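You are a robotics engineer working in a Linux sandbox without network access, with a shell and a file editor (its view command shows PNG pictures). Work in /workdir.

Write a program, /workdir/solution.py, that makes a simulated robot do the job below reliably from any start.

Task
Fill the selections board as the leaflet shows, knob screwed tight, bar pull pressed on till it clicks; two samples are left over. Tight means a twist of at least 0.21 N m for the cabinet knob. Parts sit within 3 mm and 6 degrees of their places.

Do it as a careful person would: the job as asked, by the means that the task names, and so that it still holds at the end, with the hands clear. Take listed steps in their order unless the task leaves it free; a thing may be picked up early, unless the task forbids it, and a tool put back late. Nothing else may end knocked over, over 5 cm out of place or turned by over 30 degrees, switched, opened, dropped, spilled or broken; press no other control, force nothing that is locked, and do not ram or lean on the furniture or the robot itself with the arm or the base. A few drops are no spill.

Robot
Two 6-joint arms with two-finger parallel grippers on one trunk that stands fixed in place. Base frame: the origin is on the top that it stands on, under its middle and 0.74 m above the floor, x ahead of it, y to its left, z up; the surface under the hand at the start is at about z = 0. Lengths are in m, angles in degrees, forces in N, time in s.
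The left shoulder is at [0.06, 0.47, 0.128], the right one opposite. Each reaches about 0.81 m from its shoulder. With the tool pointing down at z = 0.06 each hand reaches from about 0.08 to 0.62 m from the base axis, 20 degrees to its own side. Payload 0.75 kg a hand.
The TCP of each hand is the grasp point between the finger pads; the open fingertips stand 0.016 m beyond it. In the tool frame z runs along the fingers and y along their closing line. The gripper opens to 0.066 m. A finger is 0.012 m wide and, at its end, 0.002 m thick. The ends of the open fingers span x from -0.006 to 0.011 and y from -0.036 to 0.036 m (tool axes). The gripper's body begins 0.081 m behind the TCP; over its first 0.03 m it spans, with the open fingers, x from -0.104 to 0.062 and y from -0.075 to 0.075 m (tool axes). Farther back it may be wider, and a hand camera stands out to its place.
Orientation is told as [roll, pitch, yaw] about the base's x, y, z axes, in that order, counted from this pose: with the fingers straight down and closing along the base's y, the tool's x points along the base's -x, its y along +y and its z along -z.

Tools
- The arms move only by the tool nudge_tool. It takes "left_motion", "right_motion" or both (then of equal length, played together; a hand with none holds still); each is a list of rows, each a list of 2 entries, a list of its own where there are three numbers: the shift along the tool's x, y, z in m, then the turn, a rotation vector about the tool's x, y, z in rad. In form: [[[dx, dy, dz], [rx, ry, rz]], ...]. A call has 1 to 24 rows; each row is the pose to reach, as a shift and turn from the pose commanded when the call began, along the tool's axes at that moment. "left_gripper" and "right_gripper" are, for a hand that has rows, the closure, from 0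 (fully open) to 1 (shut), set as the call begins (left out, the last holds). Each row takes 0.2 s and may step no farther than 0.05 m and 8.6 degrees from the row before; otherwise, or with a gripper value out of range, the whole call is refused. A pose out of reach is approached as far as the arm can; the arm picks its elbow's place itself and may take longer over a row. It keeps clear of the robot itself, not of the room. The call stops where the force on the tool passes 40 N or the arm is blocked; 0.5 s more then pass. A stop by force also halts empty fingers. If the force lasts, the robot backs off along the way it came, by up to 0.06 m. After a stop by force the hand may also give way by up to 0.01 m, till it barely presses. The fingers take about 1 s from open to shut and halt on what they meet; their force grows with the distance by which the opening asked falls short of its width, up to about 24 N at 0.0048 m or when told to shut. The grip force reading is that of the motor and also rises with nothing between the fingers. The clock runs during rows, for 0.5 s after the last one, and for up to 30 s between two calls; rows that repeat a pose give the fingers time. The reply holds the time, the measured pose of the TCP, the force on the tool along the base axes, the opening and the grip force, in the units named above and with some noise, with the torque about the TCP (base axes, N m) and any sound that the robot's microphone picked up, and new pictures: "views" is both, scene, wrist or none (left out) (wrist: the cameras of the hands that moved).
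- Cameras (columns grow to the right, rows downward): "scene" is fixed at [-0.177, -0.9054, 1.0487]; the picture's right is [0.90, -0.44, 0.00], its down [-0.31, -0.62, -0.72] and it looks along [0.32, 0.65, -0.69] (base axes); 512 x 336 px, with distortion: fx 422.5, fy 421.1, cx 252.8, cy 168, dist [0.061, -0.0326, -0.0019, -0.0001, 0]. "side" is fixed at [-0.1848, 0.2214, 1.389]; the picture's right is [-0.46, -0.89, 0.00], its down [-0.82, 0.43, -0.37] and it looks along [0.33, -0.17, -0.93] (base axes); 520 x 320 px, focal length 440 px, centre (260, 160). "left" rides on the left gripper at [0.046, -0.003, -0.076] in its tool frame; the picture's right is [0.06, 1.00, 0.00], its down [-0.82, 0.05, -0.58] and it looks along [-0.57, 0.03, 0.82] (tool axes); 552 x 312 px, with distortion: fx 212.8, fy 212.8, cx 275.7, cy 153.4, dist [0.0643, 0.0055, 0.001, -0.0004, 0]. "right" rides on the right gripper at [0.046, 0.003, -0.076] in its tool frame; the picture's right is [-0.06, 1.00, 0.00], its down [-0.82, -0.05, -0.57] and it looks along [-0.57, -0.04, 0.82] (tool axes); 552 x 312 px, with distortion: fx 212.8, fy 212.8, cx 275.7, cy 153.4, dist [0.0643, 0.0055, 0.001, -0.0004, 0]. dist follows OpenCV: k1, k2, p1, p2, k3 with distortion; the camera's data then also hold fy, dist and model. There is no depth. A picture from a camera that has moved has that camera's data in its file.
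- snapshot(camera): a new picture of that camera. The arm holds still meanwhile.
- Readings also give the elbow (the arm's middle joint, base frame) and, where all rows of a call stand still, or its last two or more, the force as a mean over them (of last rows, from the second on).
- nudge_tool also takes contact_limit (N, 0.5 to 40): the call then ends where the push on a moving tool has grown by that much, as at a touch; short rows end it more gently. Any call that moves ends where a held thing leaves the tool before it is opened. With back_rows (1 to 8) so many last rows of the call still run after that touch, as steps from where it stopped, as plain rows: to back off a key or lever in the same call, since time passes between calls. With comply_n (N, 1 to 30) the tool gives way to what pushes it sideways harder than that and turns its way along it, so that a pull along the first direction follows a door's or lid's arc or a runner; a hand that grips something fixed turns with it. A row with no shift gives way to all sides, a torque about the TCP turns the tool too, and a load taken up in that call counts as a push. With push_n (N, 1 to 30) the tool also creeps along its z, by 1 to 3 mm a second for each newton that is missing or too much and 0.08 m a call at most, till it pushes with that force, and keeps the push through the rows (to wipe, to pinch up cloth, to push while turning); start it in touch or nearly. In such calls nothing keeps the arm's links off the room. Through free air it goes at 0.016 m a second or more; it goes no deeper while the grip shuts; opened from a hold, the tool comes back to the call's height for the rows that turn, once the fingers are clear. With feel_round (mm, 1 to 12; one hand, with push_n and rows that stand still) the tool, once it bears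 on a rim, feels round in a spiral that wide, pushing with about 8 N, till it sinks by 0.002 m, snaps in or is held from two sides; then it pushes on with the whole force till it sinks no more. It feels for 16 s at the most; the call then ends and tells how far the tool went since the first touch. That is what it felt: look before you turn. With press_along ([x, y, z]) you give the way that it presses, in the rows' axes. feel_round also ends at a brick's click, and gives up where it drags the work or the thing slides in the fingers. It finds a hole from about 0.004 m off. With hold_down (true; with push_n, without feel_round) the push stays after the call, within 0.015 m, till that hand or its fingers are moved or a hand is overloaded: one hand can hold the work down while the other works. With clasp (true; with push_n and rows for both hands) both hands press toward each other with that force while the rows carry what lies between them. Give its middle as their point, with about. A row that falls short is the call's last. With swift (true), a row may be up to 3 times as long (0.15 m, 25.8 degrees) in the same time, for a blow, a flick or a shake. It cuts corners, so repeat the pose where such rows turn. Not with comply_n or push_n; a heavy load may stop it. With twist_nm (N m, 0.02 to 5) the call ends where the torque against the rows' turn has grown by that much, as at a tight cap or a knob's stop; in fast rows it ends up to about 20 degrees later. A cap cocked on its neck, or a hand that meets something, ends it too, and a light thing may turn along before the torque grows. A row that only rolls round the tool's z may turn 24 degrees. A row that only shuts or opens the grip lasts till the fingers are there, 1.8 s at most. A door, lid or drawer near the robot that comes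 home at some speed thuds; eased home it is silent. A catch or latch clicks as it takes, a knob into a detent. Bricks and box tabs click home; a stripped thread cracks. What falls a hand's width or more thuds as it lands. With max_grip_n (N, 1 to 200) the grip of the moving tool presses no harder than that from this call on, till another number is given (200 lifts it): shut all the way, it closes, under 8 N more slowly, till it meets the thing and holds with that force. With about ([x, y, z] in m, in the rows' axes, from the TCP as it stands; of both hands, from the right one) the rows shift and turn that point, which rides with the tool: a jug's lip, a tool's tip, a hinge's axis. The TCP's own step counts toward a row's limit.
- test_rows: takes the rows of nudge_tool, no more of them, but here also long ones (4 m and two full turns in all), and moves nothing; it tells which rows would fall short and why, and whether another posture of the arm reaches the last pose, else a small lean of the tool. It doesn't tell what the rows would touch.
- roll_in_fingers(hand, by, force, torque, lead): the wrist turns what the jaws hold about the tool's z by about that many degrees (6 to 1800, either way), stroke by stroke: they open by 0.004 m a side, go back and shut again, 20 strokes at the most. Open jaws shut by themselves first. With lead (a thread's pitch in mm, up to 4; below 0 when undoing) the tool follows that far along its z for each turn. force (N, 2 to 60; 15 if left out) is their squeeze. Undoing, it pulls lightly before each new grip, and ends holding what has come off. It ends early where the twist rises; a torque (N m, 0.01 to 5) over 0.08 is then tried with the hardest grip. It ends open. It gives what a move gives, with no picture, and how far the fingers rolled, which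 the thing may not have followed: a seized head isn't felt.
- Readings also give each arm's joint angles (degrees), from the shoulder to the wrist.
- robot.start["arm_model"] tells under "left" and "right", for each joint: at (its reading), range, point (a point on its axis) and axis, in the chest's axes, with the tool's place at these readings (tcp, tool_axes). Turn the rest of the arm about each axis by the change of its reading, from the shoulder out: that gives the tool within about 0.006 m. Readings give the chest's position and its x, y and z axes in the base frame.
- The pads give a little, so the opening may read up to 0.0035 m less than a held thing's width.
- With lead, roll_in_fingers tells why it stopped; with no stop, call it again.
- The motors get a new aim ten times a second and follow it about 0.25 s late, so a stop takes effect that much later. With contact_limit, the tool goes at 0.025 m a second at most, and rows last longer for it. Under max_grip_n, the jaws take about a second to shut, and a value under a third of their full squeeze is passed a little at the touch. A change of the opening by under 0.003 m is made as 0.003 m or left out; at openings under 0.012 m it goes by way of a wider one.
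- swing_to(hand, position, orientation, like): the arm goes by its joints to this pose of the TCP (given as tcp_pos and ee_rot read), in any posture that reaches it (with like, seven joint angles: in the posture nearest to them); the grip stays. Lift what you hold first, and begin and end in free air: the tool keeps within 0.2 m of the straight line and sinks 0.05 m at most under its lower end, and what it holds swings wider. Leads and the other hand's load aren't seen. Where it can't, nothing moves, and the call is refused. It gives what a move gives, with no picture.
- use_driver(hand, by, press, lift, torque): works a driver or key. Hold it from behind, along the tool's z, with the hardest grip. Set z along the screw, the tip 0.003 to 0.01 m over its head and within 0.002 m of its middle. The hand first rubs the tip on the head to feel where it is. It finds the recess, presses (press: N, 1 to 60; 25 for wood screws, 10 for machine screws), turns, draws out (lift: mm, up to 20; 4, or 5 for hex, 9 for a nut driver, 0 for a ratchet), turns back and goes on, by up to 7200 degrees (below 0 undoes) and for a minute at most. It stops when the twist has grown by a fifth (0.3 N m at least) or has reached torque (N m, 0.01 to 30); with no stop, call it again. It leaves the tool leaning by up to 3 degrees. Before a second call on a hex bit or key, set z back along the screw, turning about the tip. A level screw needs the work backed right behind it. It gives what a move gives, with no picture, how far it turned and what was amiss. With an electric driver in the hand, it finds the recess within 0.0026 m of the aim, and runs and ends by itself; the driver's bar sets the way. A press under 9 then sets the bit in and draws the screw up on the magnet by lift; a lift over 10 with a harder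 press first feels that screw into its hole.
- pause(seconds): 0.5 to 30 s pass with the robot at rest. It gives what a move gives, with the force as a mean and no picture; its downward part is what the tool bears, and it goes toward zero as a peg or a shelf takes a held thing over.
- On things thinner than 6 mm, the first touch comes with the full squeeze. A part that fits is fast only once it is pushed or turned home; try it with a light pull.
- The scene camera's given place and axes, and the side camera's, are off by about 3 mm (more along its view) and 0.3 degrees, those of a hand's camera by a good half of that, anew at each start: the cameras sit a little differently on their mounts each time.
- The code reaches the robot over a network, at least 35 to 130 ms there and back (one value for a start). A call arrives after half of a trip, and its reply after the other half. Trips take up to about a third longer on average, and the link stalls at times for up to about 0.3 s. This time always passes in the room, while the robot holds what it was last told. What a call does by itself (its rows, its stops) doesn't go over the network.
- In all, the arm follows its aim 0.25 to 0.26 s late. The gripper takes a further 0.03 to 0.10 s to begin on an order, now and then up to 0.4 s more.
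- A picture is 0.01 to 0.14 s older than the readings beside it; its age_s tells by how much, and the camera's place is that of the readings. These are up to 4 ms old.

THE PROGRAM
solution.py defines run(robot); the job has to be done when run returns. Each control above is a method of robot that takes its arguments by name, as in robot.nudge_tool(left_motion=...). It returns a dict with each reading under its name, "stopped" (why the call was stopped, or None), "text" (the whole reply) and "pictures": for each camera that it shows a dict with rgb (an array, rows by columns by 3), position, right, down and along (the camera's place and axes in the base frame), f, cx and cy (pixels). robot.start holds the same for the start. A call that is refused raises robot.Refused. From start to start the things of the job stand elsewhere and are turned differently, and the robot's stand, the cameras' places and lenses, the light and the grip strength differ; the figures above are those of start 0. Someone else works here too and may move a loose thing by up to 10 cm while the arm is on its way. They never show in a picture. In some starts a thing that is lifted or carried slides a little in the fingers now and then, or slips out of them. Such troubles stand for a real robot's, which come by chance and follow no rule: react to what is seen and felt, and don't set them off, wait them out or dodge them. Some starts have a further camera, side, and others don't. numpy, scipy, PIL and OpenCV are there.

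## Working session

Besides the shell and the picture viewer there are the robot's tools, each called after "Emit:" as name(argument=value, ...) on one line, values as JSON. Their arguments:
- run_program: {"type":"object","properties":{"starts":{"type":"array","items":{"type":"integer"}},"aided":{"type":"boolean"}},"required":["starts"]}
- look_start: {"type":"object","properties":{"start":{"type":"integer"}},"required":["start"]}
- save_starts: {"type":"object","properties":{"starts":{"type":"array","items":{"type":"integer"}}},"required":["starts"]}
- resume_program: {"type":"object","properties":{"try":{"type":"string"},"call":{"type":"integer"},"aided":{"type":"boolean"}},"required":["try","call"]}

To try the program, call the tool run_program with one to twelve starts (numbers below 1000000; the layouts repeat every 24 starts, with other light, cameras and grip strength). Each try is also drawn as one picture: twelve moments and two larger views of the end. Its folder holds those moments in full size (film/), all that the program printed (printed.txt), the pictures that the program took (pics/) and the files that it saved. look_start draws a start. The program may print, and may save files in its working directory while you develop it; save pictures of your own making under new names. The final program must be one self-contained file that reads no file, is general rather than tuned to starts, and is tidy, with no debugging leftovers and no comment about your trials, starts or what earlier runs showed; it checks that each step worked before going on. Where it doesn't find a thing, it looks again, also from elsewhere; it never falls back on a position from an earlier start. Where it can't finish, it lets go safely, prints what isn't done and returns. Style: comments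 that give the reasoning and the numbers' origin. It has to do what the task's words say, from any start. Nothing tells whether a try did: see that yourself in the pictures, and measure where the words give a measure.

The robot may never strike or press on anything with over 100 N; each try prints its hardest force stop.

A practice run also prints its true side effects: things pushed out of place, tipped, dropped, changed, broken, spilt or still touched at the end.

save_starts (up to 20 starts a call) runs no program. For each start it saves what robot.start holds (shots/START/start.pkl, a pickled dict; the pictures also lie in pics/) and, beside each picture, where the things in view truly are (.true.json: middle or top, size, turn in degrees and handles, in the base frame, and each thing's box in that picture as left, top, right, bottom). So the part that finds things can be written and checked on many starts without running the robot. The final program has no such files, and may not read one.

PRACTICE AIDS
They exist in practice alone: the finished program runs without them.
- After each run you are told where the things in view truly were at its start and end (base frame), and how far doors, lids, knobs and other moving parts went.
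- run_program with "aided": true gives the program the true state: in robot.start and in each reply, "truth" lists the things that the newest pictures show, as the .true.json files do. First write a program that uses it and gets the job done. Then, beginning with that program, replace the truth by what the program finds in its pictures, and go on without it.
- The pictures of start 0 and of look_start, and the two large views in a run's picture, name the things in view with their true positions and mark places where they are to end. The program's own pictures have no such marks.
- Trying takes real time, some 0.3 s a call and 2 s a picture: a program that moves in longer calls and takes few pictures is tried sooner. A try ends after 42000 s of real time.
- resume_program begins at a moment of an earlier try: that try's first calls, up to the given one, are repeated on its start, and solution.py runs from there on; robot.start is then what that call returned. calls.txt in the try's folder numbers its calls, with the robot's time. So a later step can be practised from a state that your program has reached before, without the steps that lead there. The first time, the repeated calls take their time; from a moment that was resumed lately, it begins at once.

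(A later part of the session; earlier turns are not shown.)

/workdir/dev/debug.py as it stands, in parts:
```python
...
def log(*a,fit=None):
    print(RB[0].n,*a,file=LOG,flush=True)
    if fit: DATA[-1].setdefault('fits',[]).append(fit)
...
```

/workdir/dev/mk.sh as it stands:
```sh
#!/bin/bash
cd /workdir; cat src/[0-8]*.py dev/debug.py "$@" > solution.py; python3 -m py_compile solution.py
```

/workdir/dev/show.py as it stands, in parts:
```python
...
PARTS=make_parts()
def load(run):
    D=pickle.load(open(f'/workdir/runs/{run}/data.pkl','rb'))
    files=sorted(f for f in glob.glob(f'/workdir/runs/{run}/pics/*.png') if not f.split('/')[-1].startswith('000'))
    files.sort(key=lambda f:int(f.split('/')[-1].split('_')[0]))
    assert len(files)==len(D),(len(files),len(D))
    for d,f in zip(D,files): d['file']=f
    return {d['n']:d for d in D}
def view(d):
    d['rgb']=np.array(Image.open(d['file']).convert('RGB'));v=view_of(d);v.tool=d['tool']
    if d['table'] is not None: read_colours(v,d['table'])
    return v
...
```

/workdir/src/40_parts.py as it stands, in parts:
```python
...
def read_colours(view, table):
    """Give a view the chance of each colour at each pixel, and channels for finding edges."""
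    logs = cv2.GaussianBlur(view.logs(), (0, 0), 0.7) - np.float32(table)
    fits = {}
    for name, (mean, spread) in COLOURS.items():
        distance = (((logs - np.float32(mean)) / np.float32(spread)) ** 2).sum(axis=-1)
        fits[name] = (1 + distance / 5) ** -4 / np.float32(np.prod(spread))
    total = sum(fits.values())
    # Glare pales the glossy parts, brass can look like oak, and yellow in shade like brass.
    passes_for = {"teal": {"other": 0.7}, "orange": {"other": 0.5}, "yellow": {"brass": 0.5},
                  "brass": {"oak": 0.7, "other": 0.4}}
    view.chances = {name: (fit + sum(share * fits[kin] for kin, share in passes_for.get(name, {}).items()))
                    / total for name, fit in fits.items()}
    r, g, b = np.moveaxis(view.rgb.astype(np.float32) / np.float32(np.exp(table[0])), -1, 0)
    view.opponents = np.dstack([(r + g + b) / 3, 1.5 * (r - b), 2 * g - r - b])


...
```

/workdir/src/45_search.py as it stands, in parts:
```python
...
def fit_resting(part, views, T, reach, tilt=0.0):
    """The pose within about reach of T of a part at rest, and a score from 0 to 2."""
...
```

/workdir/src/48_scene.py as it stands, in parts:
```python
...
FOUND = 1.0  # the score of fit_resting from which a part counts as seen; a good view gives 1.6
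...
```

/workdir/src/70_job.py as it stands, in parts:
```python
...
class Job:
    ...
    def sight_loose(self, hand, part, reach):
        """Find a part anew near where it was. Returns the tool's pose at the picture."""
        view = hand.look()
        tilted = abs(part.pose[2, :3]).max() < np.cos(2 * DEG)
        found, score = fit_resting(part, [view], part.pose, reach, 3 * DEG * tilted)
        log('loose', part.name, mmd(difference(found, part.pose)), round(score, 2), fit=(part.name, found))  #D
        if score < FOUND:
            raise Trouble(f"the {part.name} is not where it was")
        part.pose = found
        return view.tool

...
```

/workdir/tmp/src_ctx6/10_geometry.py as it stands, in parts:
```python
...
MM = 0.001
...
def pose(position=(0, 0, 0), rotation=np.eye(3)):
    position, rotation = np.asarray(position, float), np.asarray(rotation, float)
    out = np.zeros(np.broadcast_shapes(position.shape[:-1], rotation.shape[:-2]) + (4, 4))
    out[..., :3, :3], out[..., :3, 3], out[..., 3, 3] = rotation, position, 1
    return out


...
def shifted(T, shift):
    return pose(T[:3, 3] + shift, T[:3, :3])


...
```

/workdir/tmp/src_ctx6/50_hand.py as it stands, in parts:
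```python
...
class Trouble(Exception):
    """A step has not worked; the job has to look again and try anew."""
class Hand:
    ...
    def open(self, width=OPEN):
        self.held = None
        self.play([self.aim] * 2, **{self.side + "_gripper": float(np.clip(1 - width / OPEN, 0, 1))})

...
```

```bash
cd /workdir && sed -n 281,540p src/70_job*; cat dev/debug.py
```

```text
        return True

    def put(self, hold):
        """Set the held part down on the table."""
        hand, part = hold.hand, hold.hand.held
        goal = hold.pose @ inverse(hand.grip)
        self.travel(hand, above(goal))
        descent = Descent(hand)
        descent.rehearse(above(goal, 12 * MM), MM, 3)
        descent.to(above(goal, -3 * MM))  # far from the board, heights are known to about 3 mm
        part.pose = hold.pose
        log('put', part.name, mmd(difference(hand.tool @ hand.grip, hold.pose)))  #D
        self.withdraw(hand, hold.opening)

    def set_in(self, hold):
        """Bring the held part into its recess, or onto its stud or pins, and let it go.

        Returns how high over its seat it was left."""
        hand, part, scene = hold.hand, hold.hand.held, self.scene
        seat = pose(scene.seat(part)[:3, 3], (inverse(scene.board) @ hold.pose)[:3, :3])
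        entry, depth = ENTRY[part.name][0] - seat[2, 3], ENTRY[part.name][1]
        # With the backplate any lower, the fingertips would touch the door.
        lowest = 3 * MM if part.name == "backplate" else -2 * MM

        def goal(height, offset=(0, 0)):
            return scene.board @ above(seat, height) @ inverse(hand.grip) @ pose([*offset, 0])

        def height():
            return (inverse(scene.board) @ hand.tool @ hand.grip)[2, 3] - seat[2, 3]

        def measure(fresh):
            view = hand.look()
            self.sight_held(hand, view)
            self.sight_board(view, part, view.tool @ hand.grip, fresh)
            return view.tool

        self.travel(hand, goal(entry + 25 * MM))
        measure(True)
        descent = Descent(hand)
        descent.rehearse(goal(entry + 8 * MM))
        for offset in np.array(OFFSETS) * MM:
            # Rehearse to 3 mm over the entry until the part arrives true, then go on down.
            for _ in range(4):
                descent.to(goal(entry + 3 * MM, offset))
                tool = measure(False)
                descent.learn(tool)
                miss = difference(tool @ hand.grip, goal(entry + 3 * MM, offset) @ hand.grip)
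                log(' hover', mmd(miss))  #D
                if (np.hypot(*miss[:2]) < 0.5 * MM and abs(miss[2]) < MM
                        and (abs(miss[5]) < 0.3 * DEG or not part.period)):
                    break
            unloaded, aim = hand.force[2], goal(entry - 2 * MM, offset)
            descent.to(aim)
            log('landed', mmd(difference(hand.tool @ hand.grip, goal(entry) @ hand.grip)), hand.force, unloaded)  #D
            for _ in range(16):
                if hand.force[2] > unloaded + 8 or height() < lowest or hand.push(aim, 2 * MM):
                    break
            log('pushed', part.name, mmd(difference(hand.tool @ hand.grip, goal(entry) @ hand.grip)), hand.force, hand.heard)  #D
            view = hand.look()
            self.sight_held(hand, view)  # a part that has caught may have slid up in the fingers
            log_true(self, hand, view, part, scene.board @ above(seat, entry))  #D
            rise, aside = part.off(hand.tool @ hand.grip, scene.board @ seat)
            log('  rise', round((rise - entry) * 1000, 1), round(aside * 1000, 1))  #D
            if rise < entry - depth and aside < 3 * MM:
                if part.name == "knob":
                    for _ in range(3):
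                        hand.roll(FIRST_TURN / 3, 8 * DEG)
                left = max(height(), 0)
                part.pose = scene.board @ above(seat, left)
                self.withdraw(hand, hold.opening)
                return left
            # A fast lift swerves, and would drag the board if the part is in after all.
            for _ in range(12):
                if height() > entry + 2 * MM or hand.push(aim, -3 * MM):
                    break
            if hand.adrift:
                hand.regain()
        raise Trouble(f"the {part.name} does not go into its place")

    def bring(self, part):
        """Take a part to its seat, by way of the table where it needs a new grip."""
        for _ in range(6):
            if part.pose is None:
                raise Trouble(f"the {part.name} is not to be seen")
            taking, giving, final = self.planner.next_move(part, self.possible)
            hand = taking.hand
            log('plan', part.name, taking.hand.side, round(taking.cost, 1), 'lean', lean_of(taking.tool), lean_of(giving.tool), 'open', mmd([taking.opening, giving.opening]), final, taking.hand.joints_for(np.array([taking.tool, giving.tool])).ravel() // DEG)  #D
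            if not self.take(part, taking):
                continue
            if not final:
                self.put(giving)
                continue
            self.sight_held(hand, hand.look())
            hand.heard = ""
            height = self.set_in(giving)
            # The knob and the pull stay high until they are made fast.
            if self.sight_seated(hand, part, height * (part.name in ("knob", "pull"))):
                part.seated = True
                return
        raise Trouble(f"the {part.name} is no nearer to its place")

    # ---- making fast ----
    def hover_over(self, part, hold, descent, height):
        """Bring a hand to this height over its hold on a seated part, and move the hold with the board."""
        hand, board = hold.hand, self.scene.board
        self.make_way(hand)
        hand.open(hold.opening)
        self.travel(hand, above(hold.tool, height + 20 * MM))
        self.sight_board(hand.look(), part, board @ self.scene.seat(part), True)
        hold.tool = self.scene.board @ inverse(board) @ hold.tool
        descent.rehearse(above(hold.tool, height), 0.7 * MM, 3)

    def press(self, part):
        """Press on a seated part's middle with the shut fingers till it snaps."""
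        # The fingertips lie across the pull's bar, so that they cannot slip off it.
        hold = self.planner.best_at_seat(part, [Grasp([0, 0, part.height / MM], tool_axes(90 * DEG))])
        hand, hold.opening, descent = hold.hand, 0.0, Descent(hold.hand)
        self.hover_over(part, hold, descent, 14 * MM)
        descent.to(above(hold.tool, 4 * MM))
        hand.heard, start = "", hand.aim
        for _ in range(30):
            # The arm yields about 1 mm for each newton. A push fit takes up to 25 N, and friction
            # adds to the reading; at that force only the steering goes on.
            stopped = hand.push(hold.tool, 2 * MM * (hand.force[2] < 33))
            log(' press', mmd(difference(hand.tool, hold.tool)), hand.force, hand.heard)  #D
            if stopped or "snap" in hand.heard:
                break
        hand.move(hand.line(start, 5 * MM) + hand.line(above(start), 10 * MM, start))
        if hand.adrift:
            hand.regain()
        hand.open()
        return hand

    def run_down(self, hand, twists):
        """One stroke on the knob. Tells whether it has turned stiff; else its twists are noted.

        A stop comes 0.3 s late, so the stroke is slow, and the grip so light that it slips
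        rather than wrench the thread."""
        for _ in range(3):
            stopped = hand.roll(STROKE / 3, 4 * DEG, twist_nm=0.1)
            log(' stroke', stopped, round(hand.twist, 3), hand.width, hand.force, truth('knob'))  #D
            if stopped or hand.twist > np.median(twists) + 0.12:
                return True
            twists.append(hand.twist)
        return False

    def last_turn(self, hand, friction):
        """Turn the knob on in small steps. Tells whether it came up tight."""
        twists = [0.0]
        for _ in range(60):
            hand.roll(0.7 * DEG, DEG)
            twists.append(hand.twist - friction)
            if min(twists[-2:]) > 0.33:  # a single reading can be 0.1 N m too high
                break
        log(' twists', friction, np.array(twists))  #D
        # A weak grip slips before that mark. This is still well over the 0.21 N m asked for.
        return np.minimum(twists[1:], twists[:-1]).max() > 0.27

    def screw_tight(self, knob):
        hold = self.planner.best_at_seat(knob, grasps(knob))
        hand, descent = hold.hand, Descent(hold.hand)
        hold.tool = hold.tool @ flat_pose(0, 0, 0, -STROKE / 2 - hand.wound(hold.tool))
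        stiff, twists = False, [0.06]  # about what the wrist's own friction reads as
        for _ in range(20):  # it has about 5 mm to go, at 1 mm a turn
            self.hover_over(knob, hold, descent, 28 * MM)
            descent.rehearse(above(hold.tool, 2.5 * MM), MM, 3)
            log(' regrip', mmd(difference(hand.tool, hold.tool)))  #D
            hand.shut(200 if stiff else 12)
            if not -4.5 * MM < hand.width - knob.width < 1.5 * MM:
                raise Trouble("the fingers have not got hold of the knob")
            tight = stiff and self.last_turn(hand, max(np.median(twists), 0.06))
            stiff = not stiff and self.run_down(hand, twists)
            log(' after', mmd(difference(hand.tool, hold.tool)), truth('knob'))  #D
            self.withdraw(hand, hold.opening)
            if tight:
                return hand
        raise Trouble("the knob turns without coming tight")

    def make_fast(self, part):
        if part.name == "knob":
            if not self.sight_seated(self.screw_tight(part), part):
                raise Trouble("the knob is tight but not down on its backplate")
        elif part.name == "pull" and not any("snap" in hand.heard for hand in self.hands):
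            hand = self.press(part)
            if "snap" not in hand.heard:
                raise Trouble("the pull has not clicked")
            if not self.sight_seated(hand, part):
                raise Trouble("the pull has clicked but does not sit right")

    # ---- the whole ----
    def let_go(self):
        """Put back whatever is held, and bring both hands clear."""
        for hand in self.hands:
            if hand.held:
                hand.regain()
                try:
                    self.put(hand.source)
                except Trouble:
                    self.set_down(hand)
            elif hand.aim[2, 3] < 0.1 or hand.adrift:
                hand.open(hand.width + 12 * MM)
                hand.regain()
                hand.move(hand.line(highest(hand, hand.aim, max(hand.aim[2, 3] + 30 * MM, 70 * MM)), 10 * MM))
        for hand in self.hands:
            self.park(hand)

    def set_down(self, hand):
        """As a last resort, lower what is held till it touches something, and leave it there."""
        while hand.held and (hand.tool @ hand.grip)[2, 3] > 0:
            if hand.play(hand.line(above(hand.aim, -15 * MM), 3 * MM), contact_limit=12):
                break
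        self.withdraw(hand, hand.width + 12 * MM)

    def take_stock(self, part):
        """After a trouble, find out anew where things are."""
        self.let_go()
        self.find_board()
        if part.seated:
            hold = self.planner.best_at_seat(part, grasps(part))
            hold.hand.open()
            self.travel(hold.hand, above(hold.tool, 50 * MM))
            self.sight_seated(hold.hand, part, 2 * MM)
        else:
            self.survey()

    def fit(self, part):
        for attempt in range(6):
            try:
                if attempt:
                    self.take_stock(part)
                if not part.seated:
                    self.bring(part)
                self.make_fast(part)
                self.done.append(part.name)
                return
            except Trouble as trouble:
                log('TROUBLE', trouble, truth(part.name))  #D
                print(f"{part.name}: {trouble}")
        raise Trouble(f"the {part.name} could not be fitted, and the later steps have to wait for it")


def run(robot):
    job = Job(robot)
    try:
        job.prepare()
        for name in ORDER:
            job.fit(job.scene.parts[name])
    except Trouble as trouble:
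        print(f"Giving up: {trouble}")
    try:
        job.let_go()
    except Trouble as trouble:
        print(f"The hands are not clear: {trouble}")
    left = [name for name in ORDER if name not in job.done]
    print("Not done: " + ", ".join(left) if left else "The board is filled.")


import pickle
np.set_printoptions(precision=2,suppress=True,linewidth=240)
DATA=[];TRUTH={};RB=[None];LOG=open('log.txt','w');B0=[]
def short(n): return {'knob backplate':'backplate','cabinet knob':'knob','bar pull':'pull','selections board':'board','selections leaflet':'leaflet'}.get(n,n.split()[0])
class Rb:
    def __init__(s,robot): s.r=robot;s.start=robot.start;s.Refused=robot.Refused;s.take(robot.start);s.n=0;s.t=0;s.f=open('moves.txt','w')
    def take(s,r):
        for t in r.get('truth') or []: TRUTH[short(t['name'])]=t
        if 'board' in TRUTH and not B0: B0.append(np.array(TRUTH['board']['centre'])*[1,1,0])
        return r
    def __getattr__(s,n):
        def call(**k):
            r=s.take(getattr(s.r,n)(**k));s.n+=1;s.t=r.get('time_s',s.t)
            side='left' if 'left_motion' in k or k.get('hand')=='left' else 'right'
            extra=[l[:250] for l in r['text'].split('\n') if 'joints allow' not in l and 'every row' not in l and not l.startswith(('left_','right_','chest','time','stops so far','picture')) and l]
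            if n=='test_rows':
                if extra: print(s.n,n,extra,file=s.f,flush=True)
            elif n!='snapshot':
                print(s.n,r['time_s'],n[:5],side[0],len(k.get(side+'_motion',[])),{a:(round(b,3) if isinstance(b,float) else b) for a,b in k.items() if 'motion' not in a},r[side+'_tcp_pos'],r[side+'_ft_force'],r[side+'_width'],extra,file=s.f,flush=True)
                if extra: log('!!',n,extra)
            return r
        return call
def log(*a,fit=None):
    print(RB[0].n,*a,file=LOG,flush=True)
    if fit: DATA[-1].setdefault('fits',[]).append(fit)
def mmd(d):
    d=np.array(d,float);return np.r_[d[:3]*1000,d[3:]/DEG].round(1)
def lean_of(T): return round(np.degrees(np.arccos(np.clip(-T[2,2],-1,1)))*np.sign(-T[2,0]+1e-9))
def truth(name):
    t=TRUTH.get(name)
    return f"T{((np.array(t['centre'])-B0[0])*1000).round()} y{t['yaw']} t{t['tilt']}" if t and B0 else ''
def keep(h,view):
    DATA.append(dict(n=RB[0].n,side=h.side,read=view.read,pose=view.pose,tool=view.tool,focal=view.focal,centre=view.centre,dist=view.dist,joints=view.joints,width=h.width,mount=h.mount(),table=h.table,first_grip=h.first_grip,grip=h.grip,held=h.held and h.held.name,board=JOB[0].scene.board if JOB and JOB[0].scene else None,seated=[k for k,p in JOB[0].scene.parts.items() if p.seated] if JOB and JOB[0].scene else []))
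def log_survey(S):
    log('survey',S.leaflet is not None and mmd(difference(S.leaflet,pose()))[[0,1,5]],*[f"{k}:{'MISSING' if p.pose is None else (p.pose[:3,3]*1000).round()}"+(f'{p.score:.1f}' if p.pose is not None else '') for k,p in S.parts.items() if not p.seated])
JOB=[];job_init=Job.__init__
def init(self,robot): JOB.append(self);job_init(self,robot)
Job.__init__=init
run0=run
def run(robot):
    RB[0]=Rb(robot)
    try: run0(RB[0])
    finally: pickle.dump(DATA,open('data.pkl','wb'));print('calls',RB[0].n,'t',RB[0].t)
import io,zlib,base64
class Pk(pickle.Pickler):
    def persistent_id(s,o):
        if o is RB[0]: return 'robot'
        if isinstance(o,type) and globals().get(o.__name__) is o: return o.__name__
class Un(pickle.Unpickler):
    def persistent_load(s,i): return RB[0] if i=='robot' else globals()[i]
def checkpoint(tag,*things):
    S=JOB[0].scene;S.candidates=None;b=io.BytesIO();Pk(b).dump((JOB[0],things,RB[0].n,TRUTH,B0))
    open(f'ck_{RB[0].n}_{tag}.bin','wb').write(zlib.compress(b.getvalue()))
def restore(robot,blob):
    RB[0]=Rb(robot);job,things,n,tr,b0=Un(io.BytesIO(zlib.decompress(base64.b64decode(blob)))).load()
    RB[0].n=n;TRUTH.update(tr);B0[:]=b0;JOB[:]=[job]
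    for k,p in make_parts().items(): job.scene.parts[k].body=p.body
    return job,things
def marked(name):
    f=getattr(Job,name)
    def g(self,x,*a,**k):
        part=x if isinstance(x,Part) else x.hand.held
        if part.name in('backplate','knob','pull') or name=='fit': checkpoint(name+'_'+part.name,x)
        return f(self,x,*a,**k)
    setattr(Job,name,g)
for _n in('fit','set_in','make_fast'): marked(_n)
def finish():
    pickle.dump(DATA,open('data.pkl','wb'));print('calls',RB[0].n)
def log_true(job,hand,view,part,at):
    S=job.scene;b=S.board;T=view.tool@hand.grip
    cam,_,sh=fit_board(view,inverse(b)@view.pose,np.array([2*MM,2*MM,3*MM,.4*DEG,.4*DEG,.4*DEG]),S.seat(part)[:3,3],S.seated()+[(part.body,inverse(b)@T)])
    log('  kin',mmd(difference(T,at)),'seen',mmd(difference(cam@inverse(view.pose)@T,inverse(b)@at)),round(sh,2))
```

```bash
cd /workdir && cp -r src tmp/src_ctx7 && python3 - <<'E'
import re
p='src/40_parts.py';s=open(p).read()
s=s.replace('''                  "brass": {"oak": 0.7, "other": 0.4}}
''','''                  "brass": {"oak": 0.7, "other": 0.4}}
    if view.pose[2, 3] < 0.2:  # this low, the gripper's shadow makes marble as grey as ash
        passes_for["marble"] = {"ash": 1.0}
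''')
open(p,'w').write(s)
p='src/70_job.py';s=open(p).read()
s=s.replace('''        if score < FOUND:
            raise Trouble(f"the {part.name} is not where it was")''','''        if score < 0.7 * FOUND:  # one close look has shade and fingers in it; bare table gives under 0.4
            raise Trouble(f"the {part.name} is not where it was")''')
open(p,'w').write(s)
E
cat tmp/s1.py; cat tmp/s2.py
```

```text
exec(open('/workdir/dev/show.py').read().split("if __name__")[0])
import re
ims=[];lab=[]
for f in sorted(glob.glob('/workdir/runs/02[1-6]_*/log.txt')):
    run=f.split('/')[-2]
    if run[:3] in('023','025'): continue
    rows=[l.split() for l in open(f) if ' loose ' in l]
    rows=[(int(w[0]),w[2],float(w[-1])) for w in rows if float(w[-1])<1.22 and w[2]!='marble']
    if not rows: continue
    D=load(run);seen=set()
    for n,name,s in rows:
        d=D[n];v=view(d);T=d['fits'][0][1];p=PARTS[name]
        c=colour_scores(p,[v],T,T[None])[0]
        if (name,round(s)) in seen: continue
        seen.add((name,round(s)))
        print(run,n,name,s,'colour',round(c,2),'edge',round(edge_scores(p,[v],T,T[None])[0],2),'hole',hole_shows(p,[v],T))
        ims.append(overlay(d,2)[:440,330:830]);lab.append(f'{run[4:]} {n} {name} {s}')
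mont(ims,'/workdir/tmp/a.png',5,labels=lab)
exec(open('/workdir/dev/show.py').read().split("if __name__")[0])
import re
def surveys(run):
    D=load(run);L=open(f'/workdir/runs/{run}/log.txt').read().split('\n')
    base=[np.array(re.findall(r'\[([^\]]*)\]',l)[-1].split(),float)*MM for l in L if 'calibrated left' in l][-1]
    for l in L:
        if re.match(r'\d+ survey (\[|False)',l):
            n=int(l.split()[0]);ks=[k for k in D if k<=n][::-1];V=[]
            for k in ks:
                d=D[k]
                if d['table'] is None or d['board'] is None or d.get('fits') or d['held'] or len(V)==18 or d['tool'][2,3]<0.26 or (V and k<V[-1]['n']-14): break
                V.append(d)
            yield n,V[::-1],base
def scene_for(V,base):
    S=Scene(pose(base),[np.array([0.06,0.47,0.128]),np.array([0.06,-0.47,0.128])]);S.board=V[-1]['board']
    for k in V[-1]['seated']: S.parts[k].seated=True
    return S
if __name__=='__main__':
  for n,V,base in surveys(sys.argv[1]):
    if str(n)!=sys.argv[2]: continue
    S=scene_for(V,base);W=[view(d) for d in V];print(len(W));S.read_survey(W)
    for s,p,T in S.candidates:
        if p.name==sys.argv[3]: print(round(s,2),(T[:3,3]*1000).round())
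    ch=plan_maps(W,{sys.argv[3]},np.float32(16*MM))[sys.argv[3]]
    ims=[np.repeat(np.uint8(255*ch[::-1,::-1,None]),3,2)]
    at=np.array([float(x) for x in sys.argv[4:6]]+[0])*MM
    T=max([c for c in S.candidates if c[1].name==sys.argv[3]],key=lambda c:-np.linalg.norm(c[2][:3,3]-at))[2]
    for v in best_views(W,at): ims.append(draw(v,S.parts[sys.argv[3]],T,4,(55,36)))
    T=S.parts[sys.argv[3]].pose
    for v in best_views(W,T[:3,3])[:3]: ims.append(draw(v,S.parts[sys.argv[3]],T,4,(55,36)))
    mont(ims,'/workdir/tmp/a.png',4)
```

```bash
cd /workdir && cat > tmp/s4.py <<'E'
exec(open('/workdir/dev/show.py').read().split("if __name__")[0])
for f in sorted(glob.glob('/workdir/runs/02[1-6]_*/log.txt')):
    run=f.split('/')[-2]
    if run[:3] in('023','025'): continue
    rows=[l.split() for l in open(f) if ' loose marble' in l]
    if not rows: continue
    D=load(run);out=[]
    for w in rows[:6]:
        d=D[int(w[0])];v=view(d);T=d['fits'][0][1];p=PARTS['marble']
        T2,s=fit_resting(p,[v],shifted(T,[2*MM,-2*MM,0]),7*MM)
        out.append(f"{w[-1]}>{s:.2f}({np.linalg.norm(T2[:2,3]-T[:2,3])*1000:.1f})")
    print(run,*out)
E
cat dev/show.py | head -30; python3 tmp/s4.py
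```

```text
exec(open('/workdir/dev/load.py').read())
from PIL import Image
PARTS=make_parts()
def load(run):
    D=pickle.load(open(f'/workdir/runs/{run}/data.pkl','rb'))
    files=sorted(f for f in glob.glob(f'/workdir/runs/{run}/pics/*.png') if not f.split('/')[-1].startswith('000'))
    files.sort(key=lambda f:int(f.split('/')[-1].split('_')[0]))
    assert len(files)==len(D),(len(files),len(D))
    for d,f in zip(D,files): d['file']=f
    return {d['n']:d for d in D}
def view(d):
    d['rgb']=np.array(Image.open(d['file']).convert('RGB'));v=view_of(d);v.tool=d['tool']
    if d['table'] is not None: read_colours(v,d['table'])
    return v
def overlay(d,scale=2,board=False):
    v=view(d);im=cv2.resize(np.clip(v.rgb*1.3,0,255).astype(np.uint8),None,fx=scale,fy=scale,interpolation=cv2.INTER_CUBIC)
    for name,T in d.get('fits',[]):
        e=seen_edges(PARTS[name],v,T);uv=v.project(apply(T,e.points))
        for p,l,k in zip((uv+0.5)*scale-0.5,e.labels,v.clear(uv)):
            if k: cv2.circle(im,tuple(int(x) for x in np.round(p*16)),14,(255,0,0) if l else (0,255,0),-1,cv2.LINE_AA,4)
    return im
if __name__=='__main__':
    D=load(sys.argv[1]);ns=[int(a) for a in sys.argv[2:]]
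    ns=[min(D,key=lambda k:abs(k-n)) for n in ns]
    mont([overlay(D[n],2 if len(ns)<=4 else 1) for n in ns],'/workdir/tmp/a.png',2 if len(ns)<=4 else 3,labels=ns)
021_start1 1.43>1.83(0.2) 1.12>1.84(0.1)
021_start17 1.68>1.90(0.1) 1.48>1.89(0.1)
021_start2 0.0>0.00(2.2) 1.78>1.92(0.3) 1.58>1.88(0.3)
021_start7 1.57>1.73(0.0) 1.44>1.74(0.0)
026_start10 1.26>1.40(0.0) 1.04>1.48(0.2)
026_start11 1.22>1.78(0.0) 0.93>1.81(0.0) 1.15>1.85(0.0) 0.88>1.75(0.0) 1.11>1.91(0.0) 1.0>1.87(0.1)
026_start3 1.31>1.43(0.1) 1.07>1.25(0.0)
026_start4 1.23>1.24(0.0) 1.1>1.16(0.0)
026_start6 1.3>1.84(0.0) 1.07>1.74(0.0)
026_start8 1.51>1.64(0.0) 1.25>1.19(0.1)
```

```bash
cd /workdir && dev/mk.sh && ls runs/026_start3 | grep -v ck_
```

```text
calls.txt
data.pkl
film
film.png
log.txt
moves.txt
pics
printed.txt
solution.py
```

Emit:
run_program(starts=[35,38,24,25,26,29], aided=false)

```text
start 35: the program ran to its end; ended at 1525 s after 826 calls; force stops 0; side effects: none; picture: runs/027_start35/film.png
truly, at the start (base frame, m): oak flooring sample middle [0.224, 0.413, 0.01], turned 164.0 degrees; walnut flooring sample middle [0.4, 0.228, 0.01], turned 95.0 degrees; marble counter sample middle [0.07, 0.3, 0.01], turned -123.0 degrees; granite counter sample middle [0.187, 0.229, 0.01], turned 112.0 degrees; teal hexagon tile middle [0.455, -0.399, 0.009], turned 169.0 degrees; orange hexagon tile middle [0.279, -0.239, 0.009], turned -64.0 degrees; green paint puck middle [0.356, -0.45, 0.009], turned -30.0 degrees; blue paint puck middle [0.101, -0.23, 0.009], turned 14.0 degrees; yellow paint puck middle [0.498, -0.221, 0.009], turned 150.0 degrees; knob backplate middle [0.354, -0.337, 0.005], turned 11.0 degrees; cabinet knob middle [0.428, -0.482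, 0.015], turned -7.0 degrees; bar pull middle [0.215, -0.412, 0.007], turned -5.0 degrees; selections board middle [0.305, -0.01, 0.023], turned -90.0 degrees; ash flooring sample middle [0.36, 0.3, 0.01], turned -90.0 degrees; pink paint puck middle [0.222, -0.31, 0.009], turned -90.0 degrees; selections leaflet middle [0.6, 0.08, 0.133], turned -84.0 degrees
truly, at the end (base frame, m): oak flooring sample middle [0.345, 0.125, 0.022], turned 90.0 degrees; walnut flooring sample middle [0.345, 0.058, 0.022], turned 90.0 degrees; marble counter sample middle [0.377, -0.01, 0.022], turned 90.0 degrees; granite counter sample middle [0.313, -0.01, 0.022], turned 180.0 degrees; teal hexagon tile middle [0.237, 0.125, 0.021], turned 89.0 degrees; orange hexagon tile middle [0.237, 0.059, 0.021], turned -150.0 degrees; green paint puck middle [0.237, -0.022, 0.021], turned -31.0 degrees; blue paint puck middle [0.237, -0.081, 0.021], turned -1.0 degrees; yellow paint puck middle [0.237, -0.141, 0.021], turned -30.0 degrees; knob backplate middle [0.345, -0.106, 0.03], turned 72.0 degrees; cabinet knob middle [0.345, -0.105, 0.05], turned 132.0 degrees; bar pull middle [0.345, -0.156, 0.047], turned 90.0 degrees; ash flooring sample middle [0.36, 0.3, 0.01], turned -90.0 degrees; pink paint puck middle [0.222, -0.31, 0.009], turned -90.0 degrees
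oak: the left arm was stopped: it fell short
The board is filled.
calls 826 t 1525.1

start 38: the program ran to its end; ended at 1553 s after 837 calls; force stops 0; side effects: none; picture: runs/027_start38/film.png
truly, at the start (base frame, m): oak flooring sample middle [0.279, 0.446, 0.01], turned -7.0 degrees; walnut flooring sample middle [0.355, 0.224, 0.01], turned -84.0 degrees; marble counter sample middle [0.067, 0.21, 0.01], turned 160.0 degrees; granite counter sample middle [0.208, 0.226, 0.01], turned 122.0 degrees; teal hexagon tile middle [0.111, -0.154, 0.009], turned -149.0 degrees; orange hexagon tile middle [0.297, -0.253, 0.009], turned 108.0 degrees; green paint puck middle [0.334, -0.319, 0.009], turned -1.0 degrees; blue paint puck middle [0.219, -0.243, 0.009], turned -145.0 degrees; yellow paint puck middle [0.112, -0.335, 0.009], turned 95.0 degrees; knob backplate middle [0.024, -0.092, 0.005], turned 145.0 degrees; cabinet knob middle [0.25, -0.495, 0.015], turned 157.0 degrees; bar pull middle [0.438, -0.265, 0.007], turned -39.0 degrees; ash flooring sample middle [0.36, 0.3, 0.01], turned -90.0 degrees; selections board middle [0.305, -0.01, 0.023], turned -90.0 degrees; selections leaflet middle [0.608, -0.019, 0.133], turned -91.0 degrees; pink paint puck middle [0.222, -0.31, 0.009], turned -90.0 degrees
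truly, at the end (base frame, m): oak flooring sample middle [0.345, 0.125, 0.022], turned -90.0 degrees; walnut flooring sample middle [0.345, 0.058, 0.022], turned -90.0 degrees; marble counter sample middle [0.377, -0.01, 0.022], turned -1.0 degrees; granite counter sample middle [0.313, -0.01, 0.022], turned -180.0 degrees; teal hexagon tile middle [0.237, 0.126, 0.021], turned 90.0 degrees; green paint puck middle [0.236, -0.021, 0.021], turned -32.0 degrees; blue paint puck middle [0.236, -0.081, 0.021], turned -145.0 degrees; yellow paint puck middle [0.236, -0.142, 0.021], turned 124.0 degrees; knob backplate middle [0.345, -0.105, 0.03], turned -66.0 degrees; cabinet knob middle [0.345, -0.105, 0.05], turned -51.0 degrees; bar pull middle [0.345, -0.156, 0.047], turned 90.0 degrees; ash flooring sample middle [0.36, 0.3, 0.01], turned -90.0 degrees; pink paint puck middle [0.222, -0.31, 0.009], turned -90.0 degrees
The board is filled.
calls 837 t 1552.9

start 24: the program ran to its end; ended at 1661 s after 906 calls; force stops 0; side effects: none; picture: runs/027_start24/film.png
truly, at the start (base frame, m): oak flooring sample middle [0.467, 0.389, 0.01], turned 93.0 degrees; walnut flooring sample middle [0.329, 0.212, 0.01], turned -92.0 degrees; marble counter sample middle [0.243, 0.337, 0.01], turned 102.0 degrees; granite counter sample middle [0.221, 0.249, 0.01], turned 84.0 degrees; teal hexagon tile middle [0.299, -0.309, 0.009], turned -155.0 degrees; orange hexagon tile middle [0.192, -0.435, 0.009], turned -36.0 degrees; green paint puck middle [0.301, -0.422, 0.009], turned -17.0 degrees; blue paint puck middle [0.151, -0.107, 0.009], turned 67.0 degrees; yellow paint puck middle [0.096, -0.282, 0.009], turned 169.0 degrees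; knob backplate middle [0.46, -0.319, 0.005], turned 104.0 degrees; cabinet knob middle [0.237, -0.226, 0.015], turned -81.0 degrees; bar pull middle [0.381, -0.417, 0.007], turned 0.0 degrees; selections board middle [0.305, -0.01, 0.023], turned -90.0 degrees; ash flooring sample middle [0.36, 0.3, 0.01], turned -90.0 degrees; pink paint puck middle [0.222, -0.31, 0.009], turned -90.0 degrees; selections leaflet middle [0.606, -0.007, 0.133], turned -87.0 degrees
truly, at the end (base frame, m): oak flooring sample middle [0.345, 0.125, 0.022], turned 90.0 degrees; walnut flooring sample middle [0.345, 0.058, 0.022], turned -90.0 degrees; marble counter sample middle [0.377, -0.011, 0.022], turned 180.0 degrees; granite counter sample middle [0.313, -0.01, 0.022], turned 180.0 degrees; teal hexagon tile middle [0.237, 0.125, 0.021], turned 90.0 degrees; orange hexagon tile middle [0.237, 0.058, 0.021], turned 150.0 degrees; green paint puck middle [0.236, -0.022, 0.021], turned -33.0 degrees; blue paint puck middle [0.237, -0.082, 0.021], turned 112.0 degrees; yellow paint puck middle [0.236, -0.141, 0.021], turned -146.0 degrees; knob backplate middle [0.345, -0.106, 0.03], turned -151.0 degrees; cabinet knob middle [0.345, -0.105, 0.05], turned -17.0 degrees; bar pull middle [0.345, -0.156, 0.047], turned 90.0 degrees; ash flooring sample middle [0.36, 0.3, 0.01], turned -90.0 degrees; pink paint puck middle [0.222, -0.31, 0.009], turned -90.0 degrees; porch column middle [0.428, 0.795, 0.024], turned -90.0 degrees
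orange: the orange has slipped out of the fingers
The board is filled.
calls 906 t 1660.6

start 25: the program ran to its end; ended at 1669 s after 884 calls; force stops 0; side effects: none; picture: runs/027_start25/film.png
truly, at the start (base frame, m): oak flooring sample middle [0.286, 0.391, 0.01], turned -102.0 degrees; walnut flooring sample middle [0.254, 0.169, 0.01], turned -73.0 degrees; marble counter sample middle [0.094, 0.326, 0.01], turned -19.0 degrees; granite counter sample middle [0.1, 0.228, 0.01], turned 3.0 degrees; teal hexagon tile middle [0.101, -0.34, 0.009], turned 1.0 degrees; orange hexagon tile middle [0.043, -0.108, 0.009], turned -94.0 degrees; green paint puck middle [0.259, -0.281, 0.009], turned -125.0 degrees; blue paint puck middle [0.231, -0.498, 0.009], turned -92.0 degrees; yellow paint puck middle [0.538, -0.368, 0.009], turned 132.0 degrees; knob backplate middle [0.231, -0.569, 0.005], turned 161.0 degrees; cabinet knob middle [0.393, -0.301, 0.015], turned 91.0 degrees; bar pull middle [0.33, -0.397, 0.007], turned -66.0 degrees; selections leaflet middle [0.501, -0.002, 0.133], turned -85.0 degrees; selections board middle [0.255, -0.06, 0.023], turned -90.0 degrees; ash flooring sample middle [0.31, 0.25, 0.01], turned -90.0 degrees; pink paint puck middle [0.172, -0.36, 0.009], turned -90.0 degrees
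truly, at the end (base frame, m): oak flooring sample middle [0.295, 0.074, 0.022], turned -90.0 degrees; walnut flooring sample middle [0.295, 0.007, 0.022], turned 90.0 degrees; marble counter sample middle [0.327, -0.06, 0.022], turned 180.0 degrees; granite counter sample middle [0.263, -0.06, 0.022], turned -90.0 degrees; teal hexagon tile middle [0.187, 0.075, 0.021], turned 150.0 degrees; orange hexagon tile middle [0.187, 0.008, 0.021], turned -90.0 degrees; green paint puck middle [0.187, -0.072, 0.021], turned 161.0 degrees; blue paint puck middle [0.187, -0.132, 0.021], turned 57.0 degrees; yellow paint puck middle [0.187, -0.192, 0.021], turned -108.0 degrees; knob backplate middle [0.295, -0.156, 0.03], turned -77.0 degrees; cabinet knob middle [0.295, -0.155, 0.05], turned -98.0 degrees; bar pull middle [0.295, -0.206, 0.047], turned -90.0 degrees; pink paint puck middle [0.172, -0.36, 0.009], turned -90.0 degrees; ash flooring sample middle [0.31, 0.25, 0.01], turned -90.0 degrees; porch column middle [0.378, 0.745, 0.024], turned -90.0 degrees; porch column middle [0.422, 0.745, 0.024], turned -90.0 degrees
The board is filled.
calls 884 t 1669.2

start 26: the program ran to its end; ended at 602 s after 393 calls; force stops 0; side effects: teal tile on the floor; picture: runs/027_start26/film.png
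truly, at the start (base frame, m): oak flooring sample middle [0.519, 0.462, 0.01], turned -89.0 degrees; walnut flooring sample middle [0.344, 0.283, 0.01], turned -94.0 degrees; marble counter sample middle [0.229, 0.447, 0.01], turned -46.0 degrees; granite counter sample middle [0.218, 0.324, 0.01], turned -137.0 degrees; teal hexagon tile middle [0.109, -0.196, 0.009], turned 135.0 degrees; orange hexagon tile middle [0.316, -0.211, 0.009], turned 38.0 degrees; green paint puck middle [0.13, -0.298, 0.009], turned 146.0 degrees; blue paint puck middle [0.379, -0.332, 0.009], turned 71.0 degrees; yellow paint puck middle [0.574, -0.294, 0.009], turned 56.0 degrees; knob backplate middle [0.482, -0.439, 0.005], turned -18.0 degrees; cabinet knob middle [0.311, -0.33, 0.015], turned -19.0 degrees; bar pull middle [0.459, -0.25, 0.007], turned -71.0 degrees; selections board middle [0.305, 0.04, 0.023], turned -90.0 degrees; ash flooring sample middle [0.36, 0.35, 0.01], turned -90.0 degrees; selections leaflet middle [0.56, 0.072, 0.133], turned -83.0 degrees; pink paint puck middle [0.222, -0.26, 0.009], turned -90.0 degrees
truly, at the end (base frame, m): oak flooring sample middle [0.345, 0.175, 0.022], turned -90.0 degrees; walnut flooring sample middle [0.345, 0.108, 0.022], turned 90.0 degrees; marble counter sample middle [0.377, 0.04, 0.022], turned 90.0 degrees; granite counter sample middle [0.313, 0.04, 0.022], turned -90.0 degrees; teal hexagon tile middle [-0.405, 0.259, -0.731], turned -86.0 degrees; orange hexagon tile middle [0.316, -0.211, 0.009], turned 38.0 degrees; green paint puck middle [0.13, -0.298, 0.009], turned 146.0 degrees; blue paint puck middle [0.379, -0.332, 0.009], turned 71.0 degrees; yellow paint puck middle [0.574, -0.294, 0.009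], turned 56.0 degrees; knob backplate middle [0.482, -0.439, 0.005], turned -18.0 degrees; cabinet knob middle [0.311, -0.33, 0.015], turned -19.0 degrees; bar pull middle [0.459, -0.25, 0.007], turned -71.0 degrees; pink paint puck middle [0.222, -0.26, 0.009], turned -90.0 degrees
granite: the granite has slipped out of the fingers
teal: the left arm was stopped: it fell short
teal: the left arm was stopped: it fell short
teal: the left arm was stopped: it fell short
teal: the left arm was stopped: it fell short
teal: the left arm was stopped: it fell short
teal: the left arm was stopped: it fell short
Giving up: the teal could not be fitted, and the later steps have to wait for it
The hands are not clear: the left arm was stopped: it fell short
Not done: teal, orange, green, blue, yellow, backplate, knob, pull
calls 393 t 601.8

start 29: the program ran to its end; ended at 1497 s after 782 calls; force stops 0; side effects: none; picture: runs/027_start29/film.png
truly, at the start (base frame, m): oak flooring sample middle [0.505, 0.291, 0.01], turned -93.0 degrees; walnut flooring sample middle [0.344, 0.22, 0.01], turned -92.0 degrees; marble counter sample middle [0.273, 0.384, 0.01], turned -71.0 degrees; granite counter sample middle [0.115, 0.219, 0.01], turned 14.0 degrees; teal hexagon tile middle [0.548, -0.295, 0.009], turned -79.0 degrees; orange hexagon tile middle [0.449, -0.263, 0.009], turned 92.0 degrees; green paint puck middle [0.053, -0.219, 0.009], turned 26.0 degrees; blue paint puck middle [0.039, -0.108, 0.009], turned 42.0 degrees; yellow paint puck middle [0.136, -0.118, 0.009], turned -98.0 degrees; knob backplate middle [0.317, -0.278, 0.005], turned 19.0 degrees; cabinet knob middle [0.314, -0.339, 0.015], turned 151.0 degrees; bar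 pull middle [0.231, -0.487, 0.007], turned 145.0 degrees; selections board middle [0.305, -0.01, 0.023], turned -90.0 degrees; pink paint puck middle [0.222, -0.31, 0.009], turned -90.0 degrees; ash flooring sample middle [0.36, 0.3, 0.01], turned -90.0 degrees; selections leaflet middle [0.61, -0.003, 0.133], turned -92.0 degrees
truly, at the end (base frame, m): oak flooring sample middle [0.345, 0.125, 0.022], turned 90.0 degrees; walnut flooring sample middle [0.345, 0.058, 0.022], turned -90.0 degrees; marble counter sample middle [0.377, -0.01, 0.022], turned 90.0 degrees; granite counter sample middle [0.313, -0.01, 0.022], turned 90.0 degrees; teal hexagon tile middle [0.237, 0.126, 0.021], turned -90.0 degrees; orange hexagon tile middle [0.237, 0.058, 0.021], turned -30.0 degrees; green paint puck middle [0.237, -0.022, 0.021], turned -64.0 degrees; blue paint puck middle [0.238, -0.082, 0.021], turned -123.0 degrees; yellow paint puck middle [0.237, -0.141, 0.021], turned -11.0 degrees; knob backplate middle [0.346, -0.105, 0.03], turned 64.0 degrees; cabinet knob middle [0.345, -0.105, 0.05], turned -98.0 degrees; bar pull middle [0.345, -0.156, 0.047], turned 90.0 degrees; ash flooring sample middle [0.36, 0.3, 0.01], turned -90.0 degrees; pink paint puck middle [0.222, -0.31, 0.009], turned -90.0 degrees; porch column middle [0.428, 0.795, 0.024], turned -90.0 degrees
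The board is filled.
calls 782 t 1497.3
```

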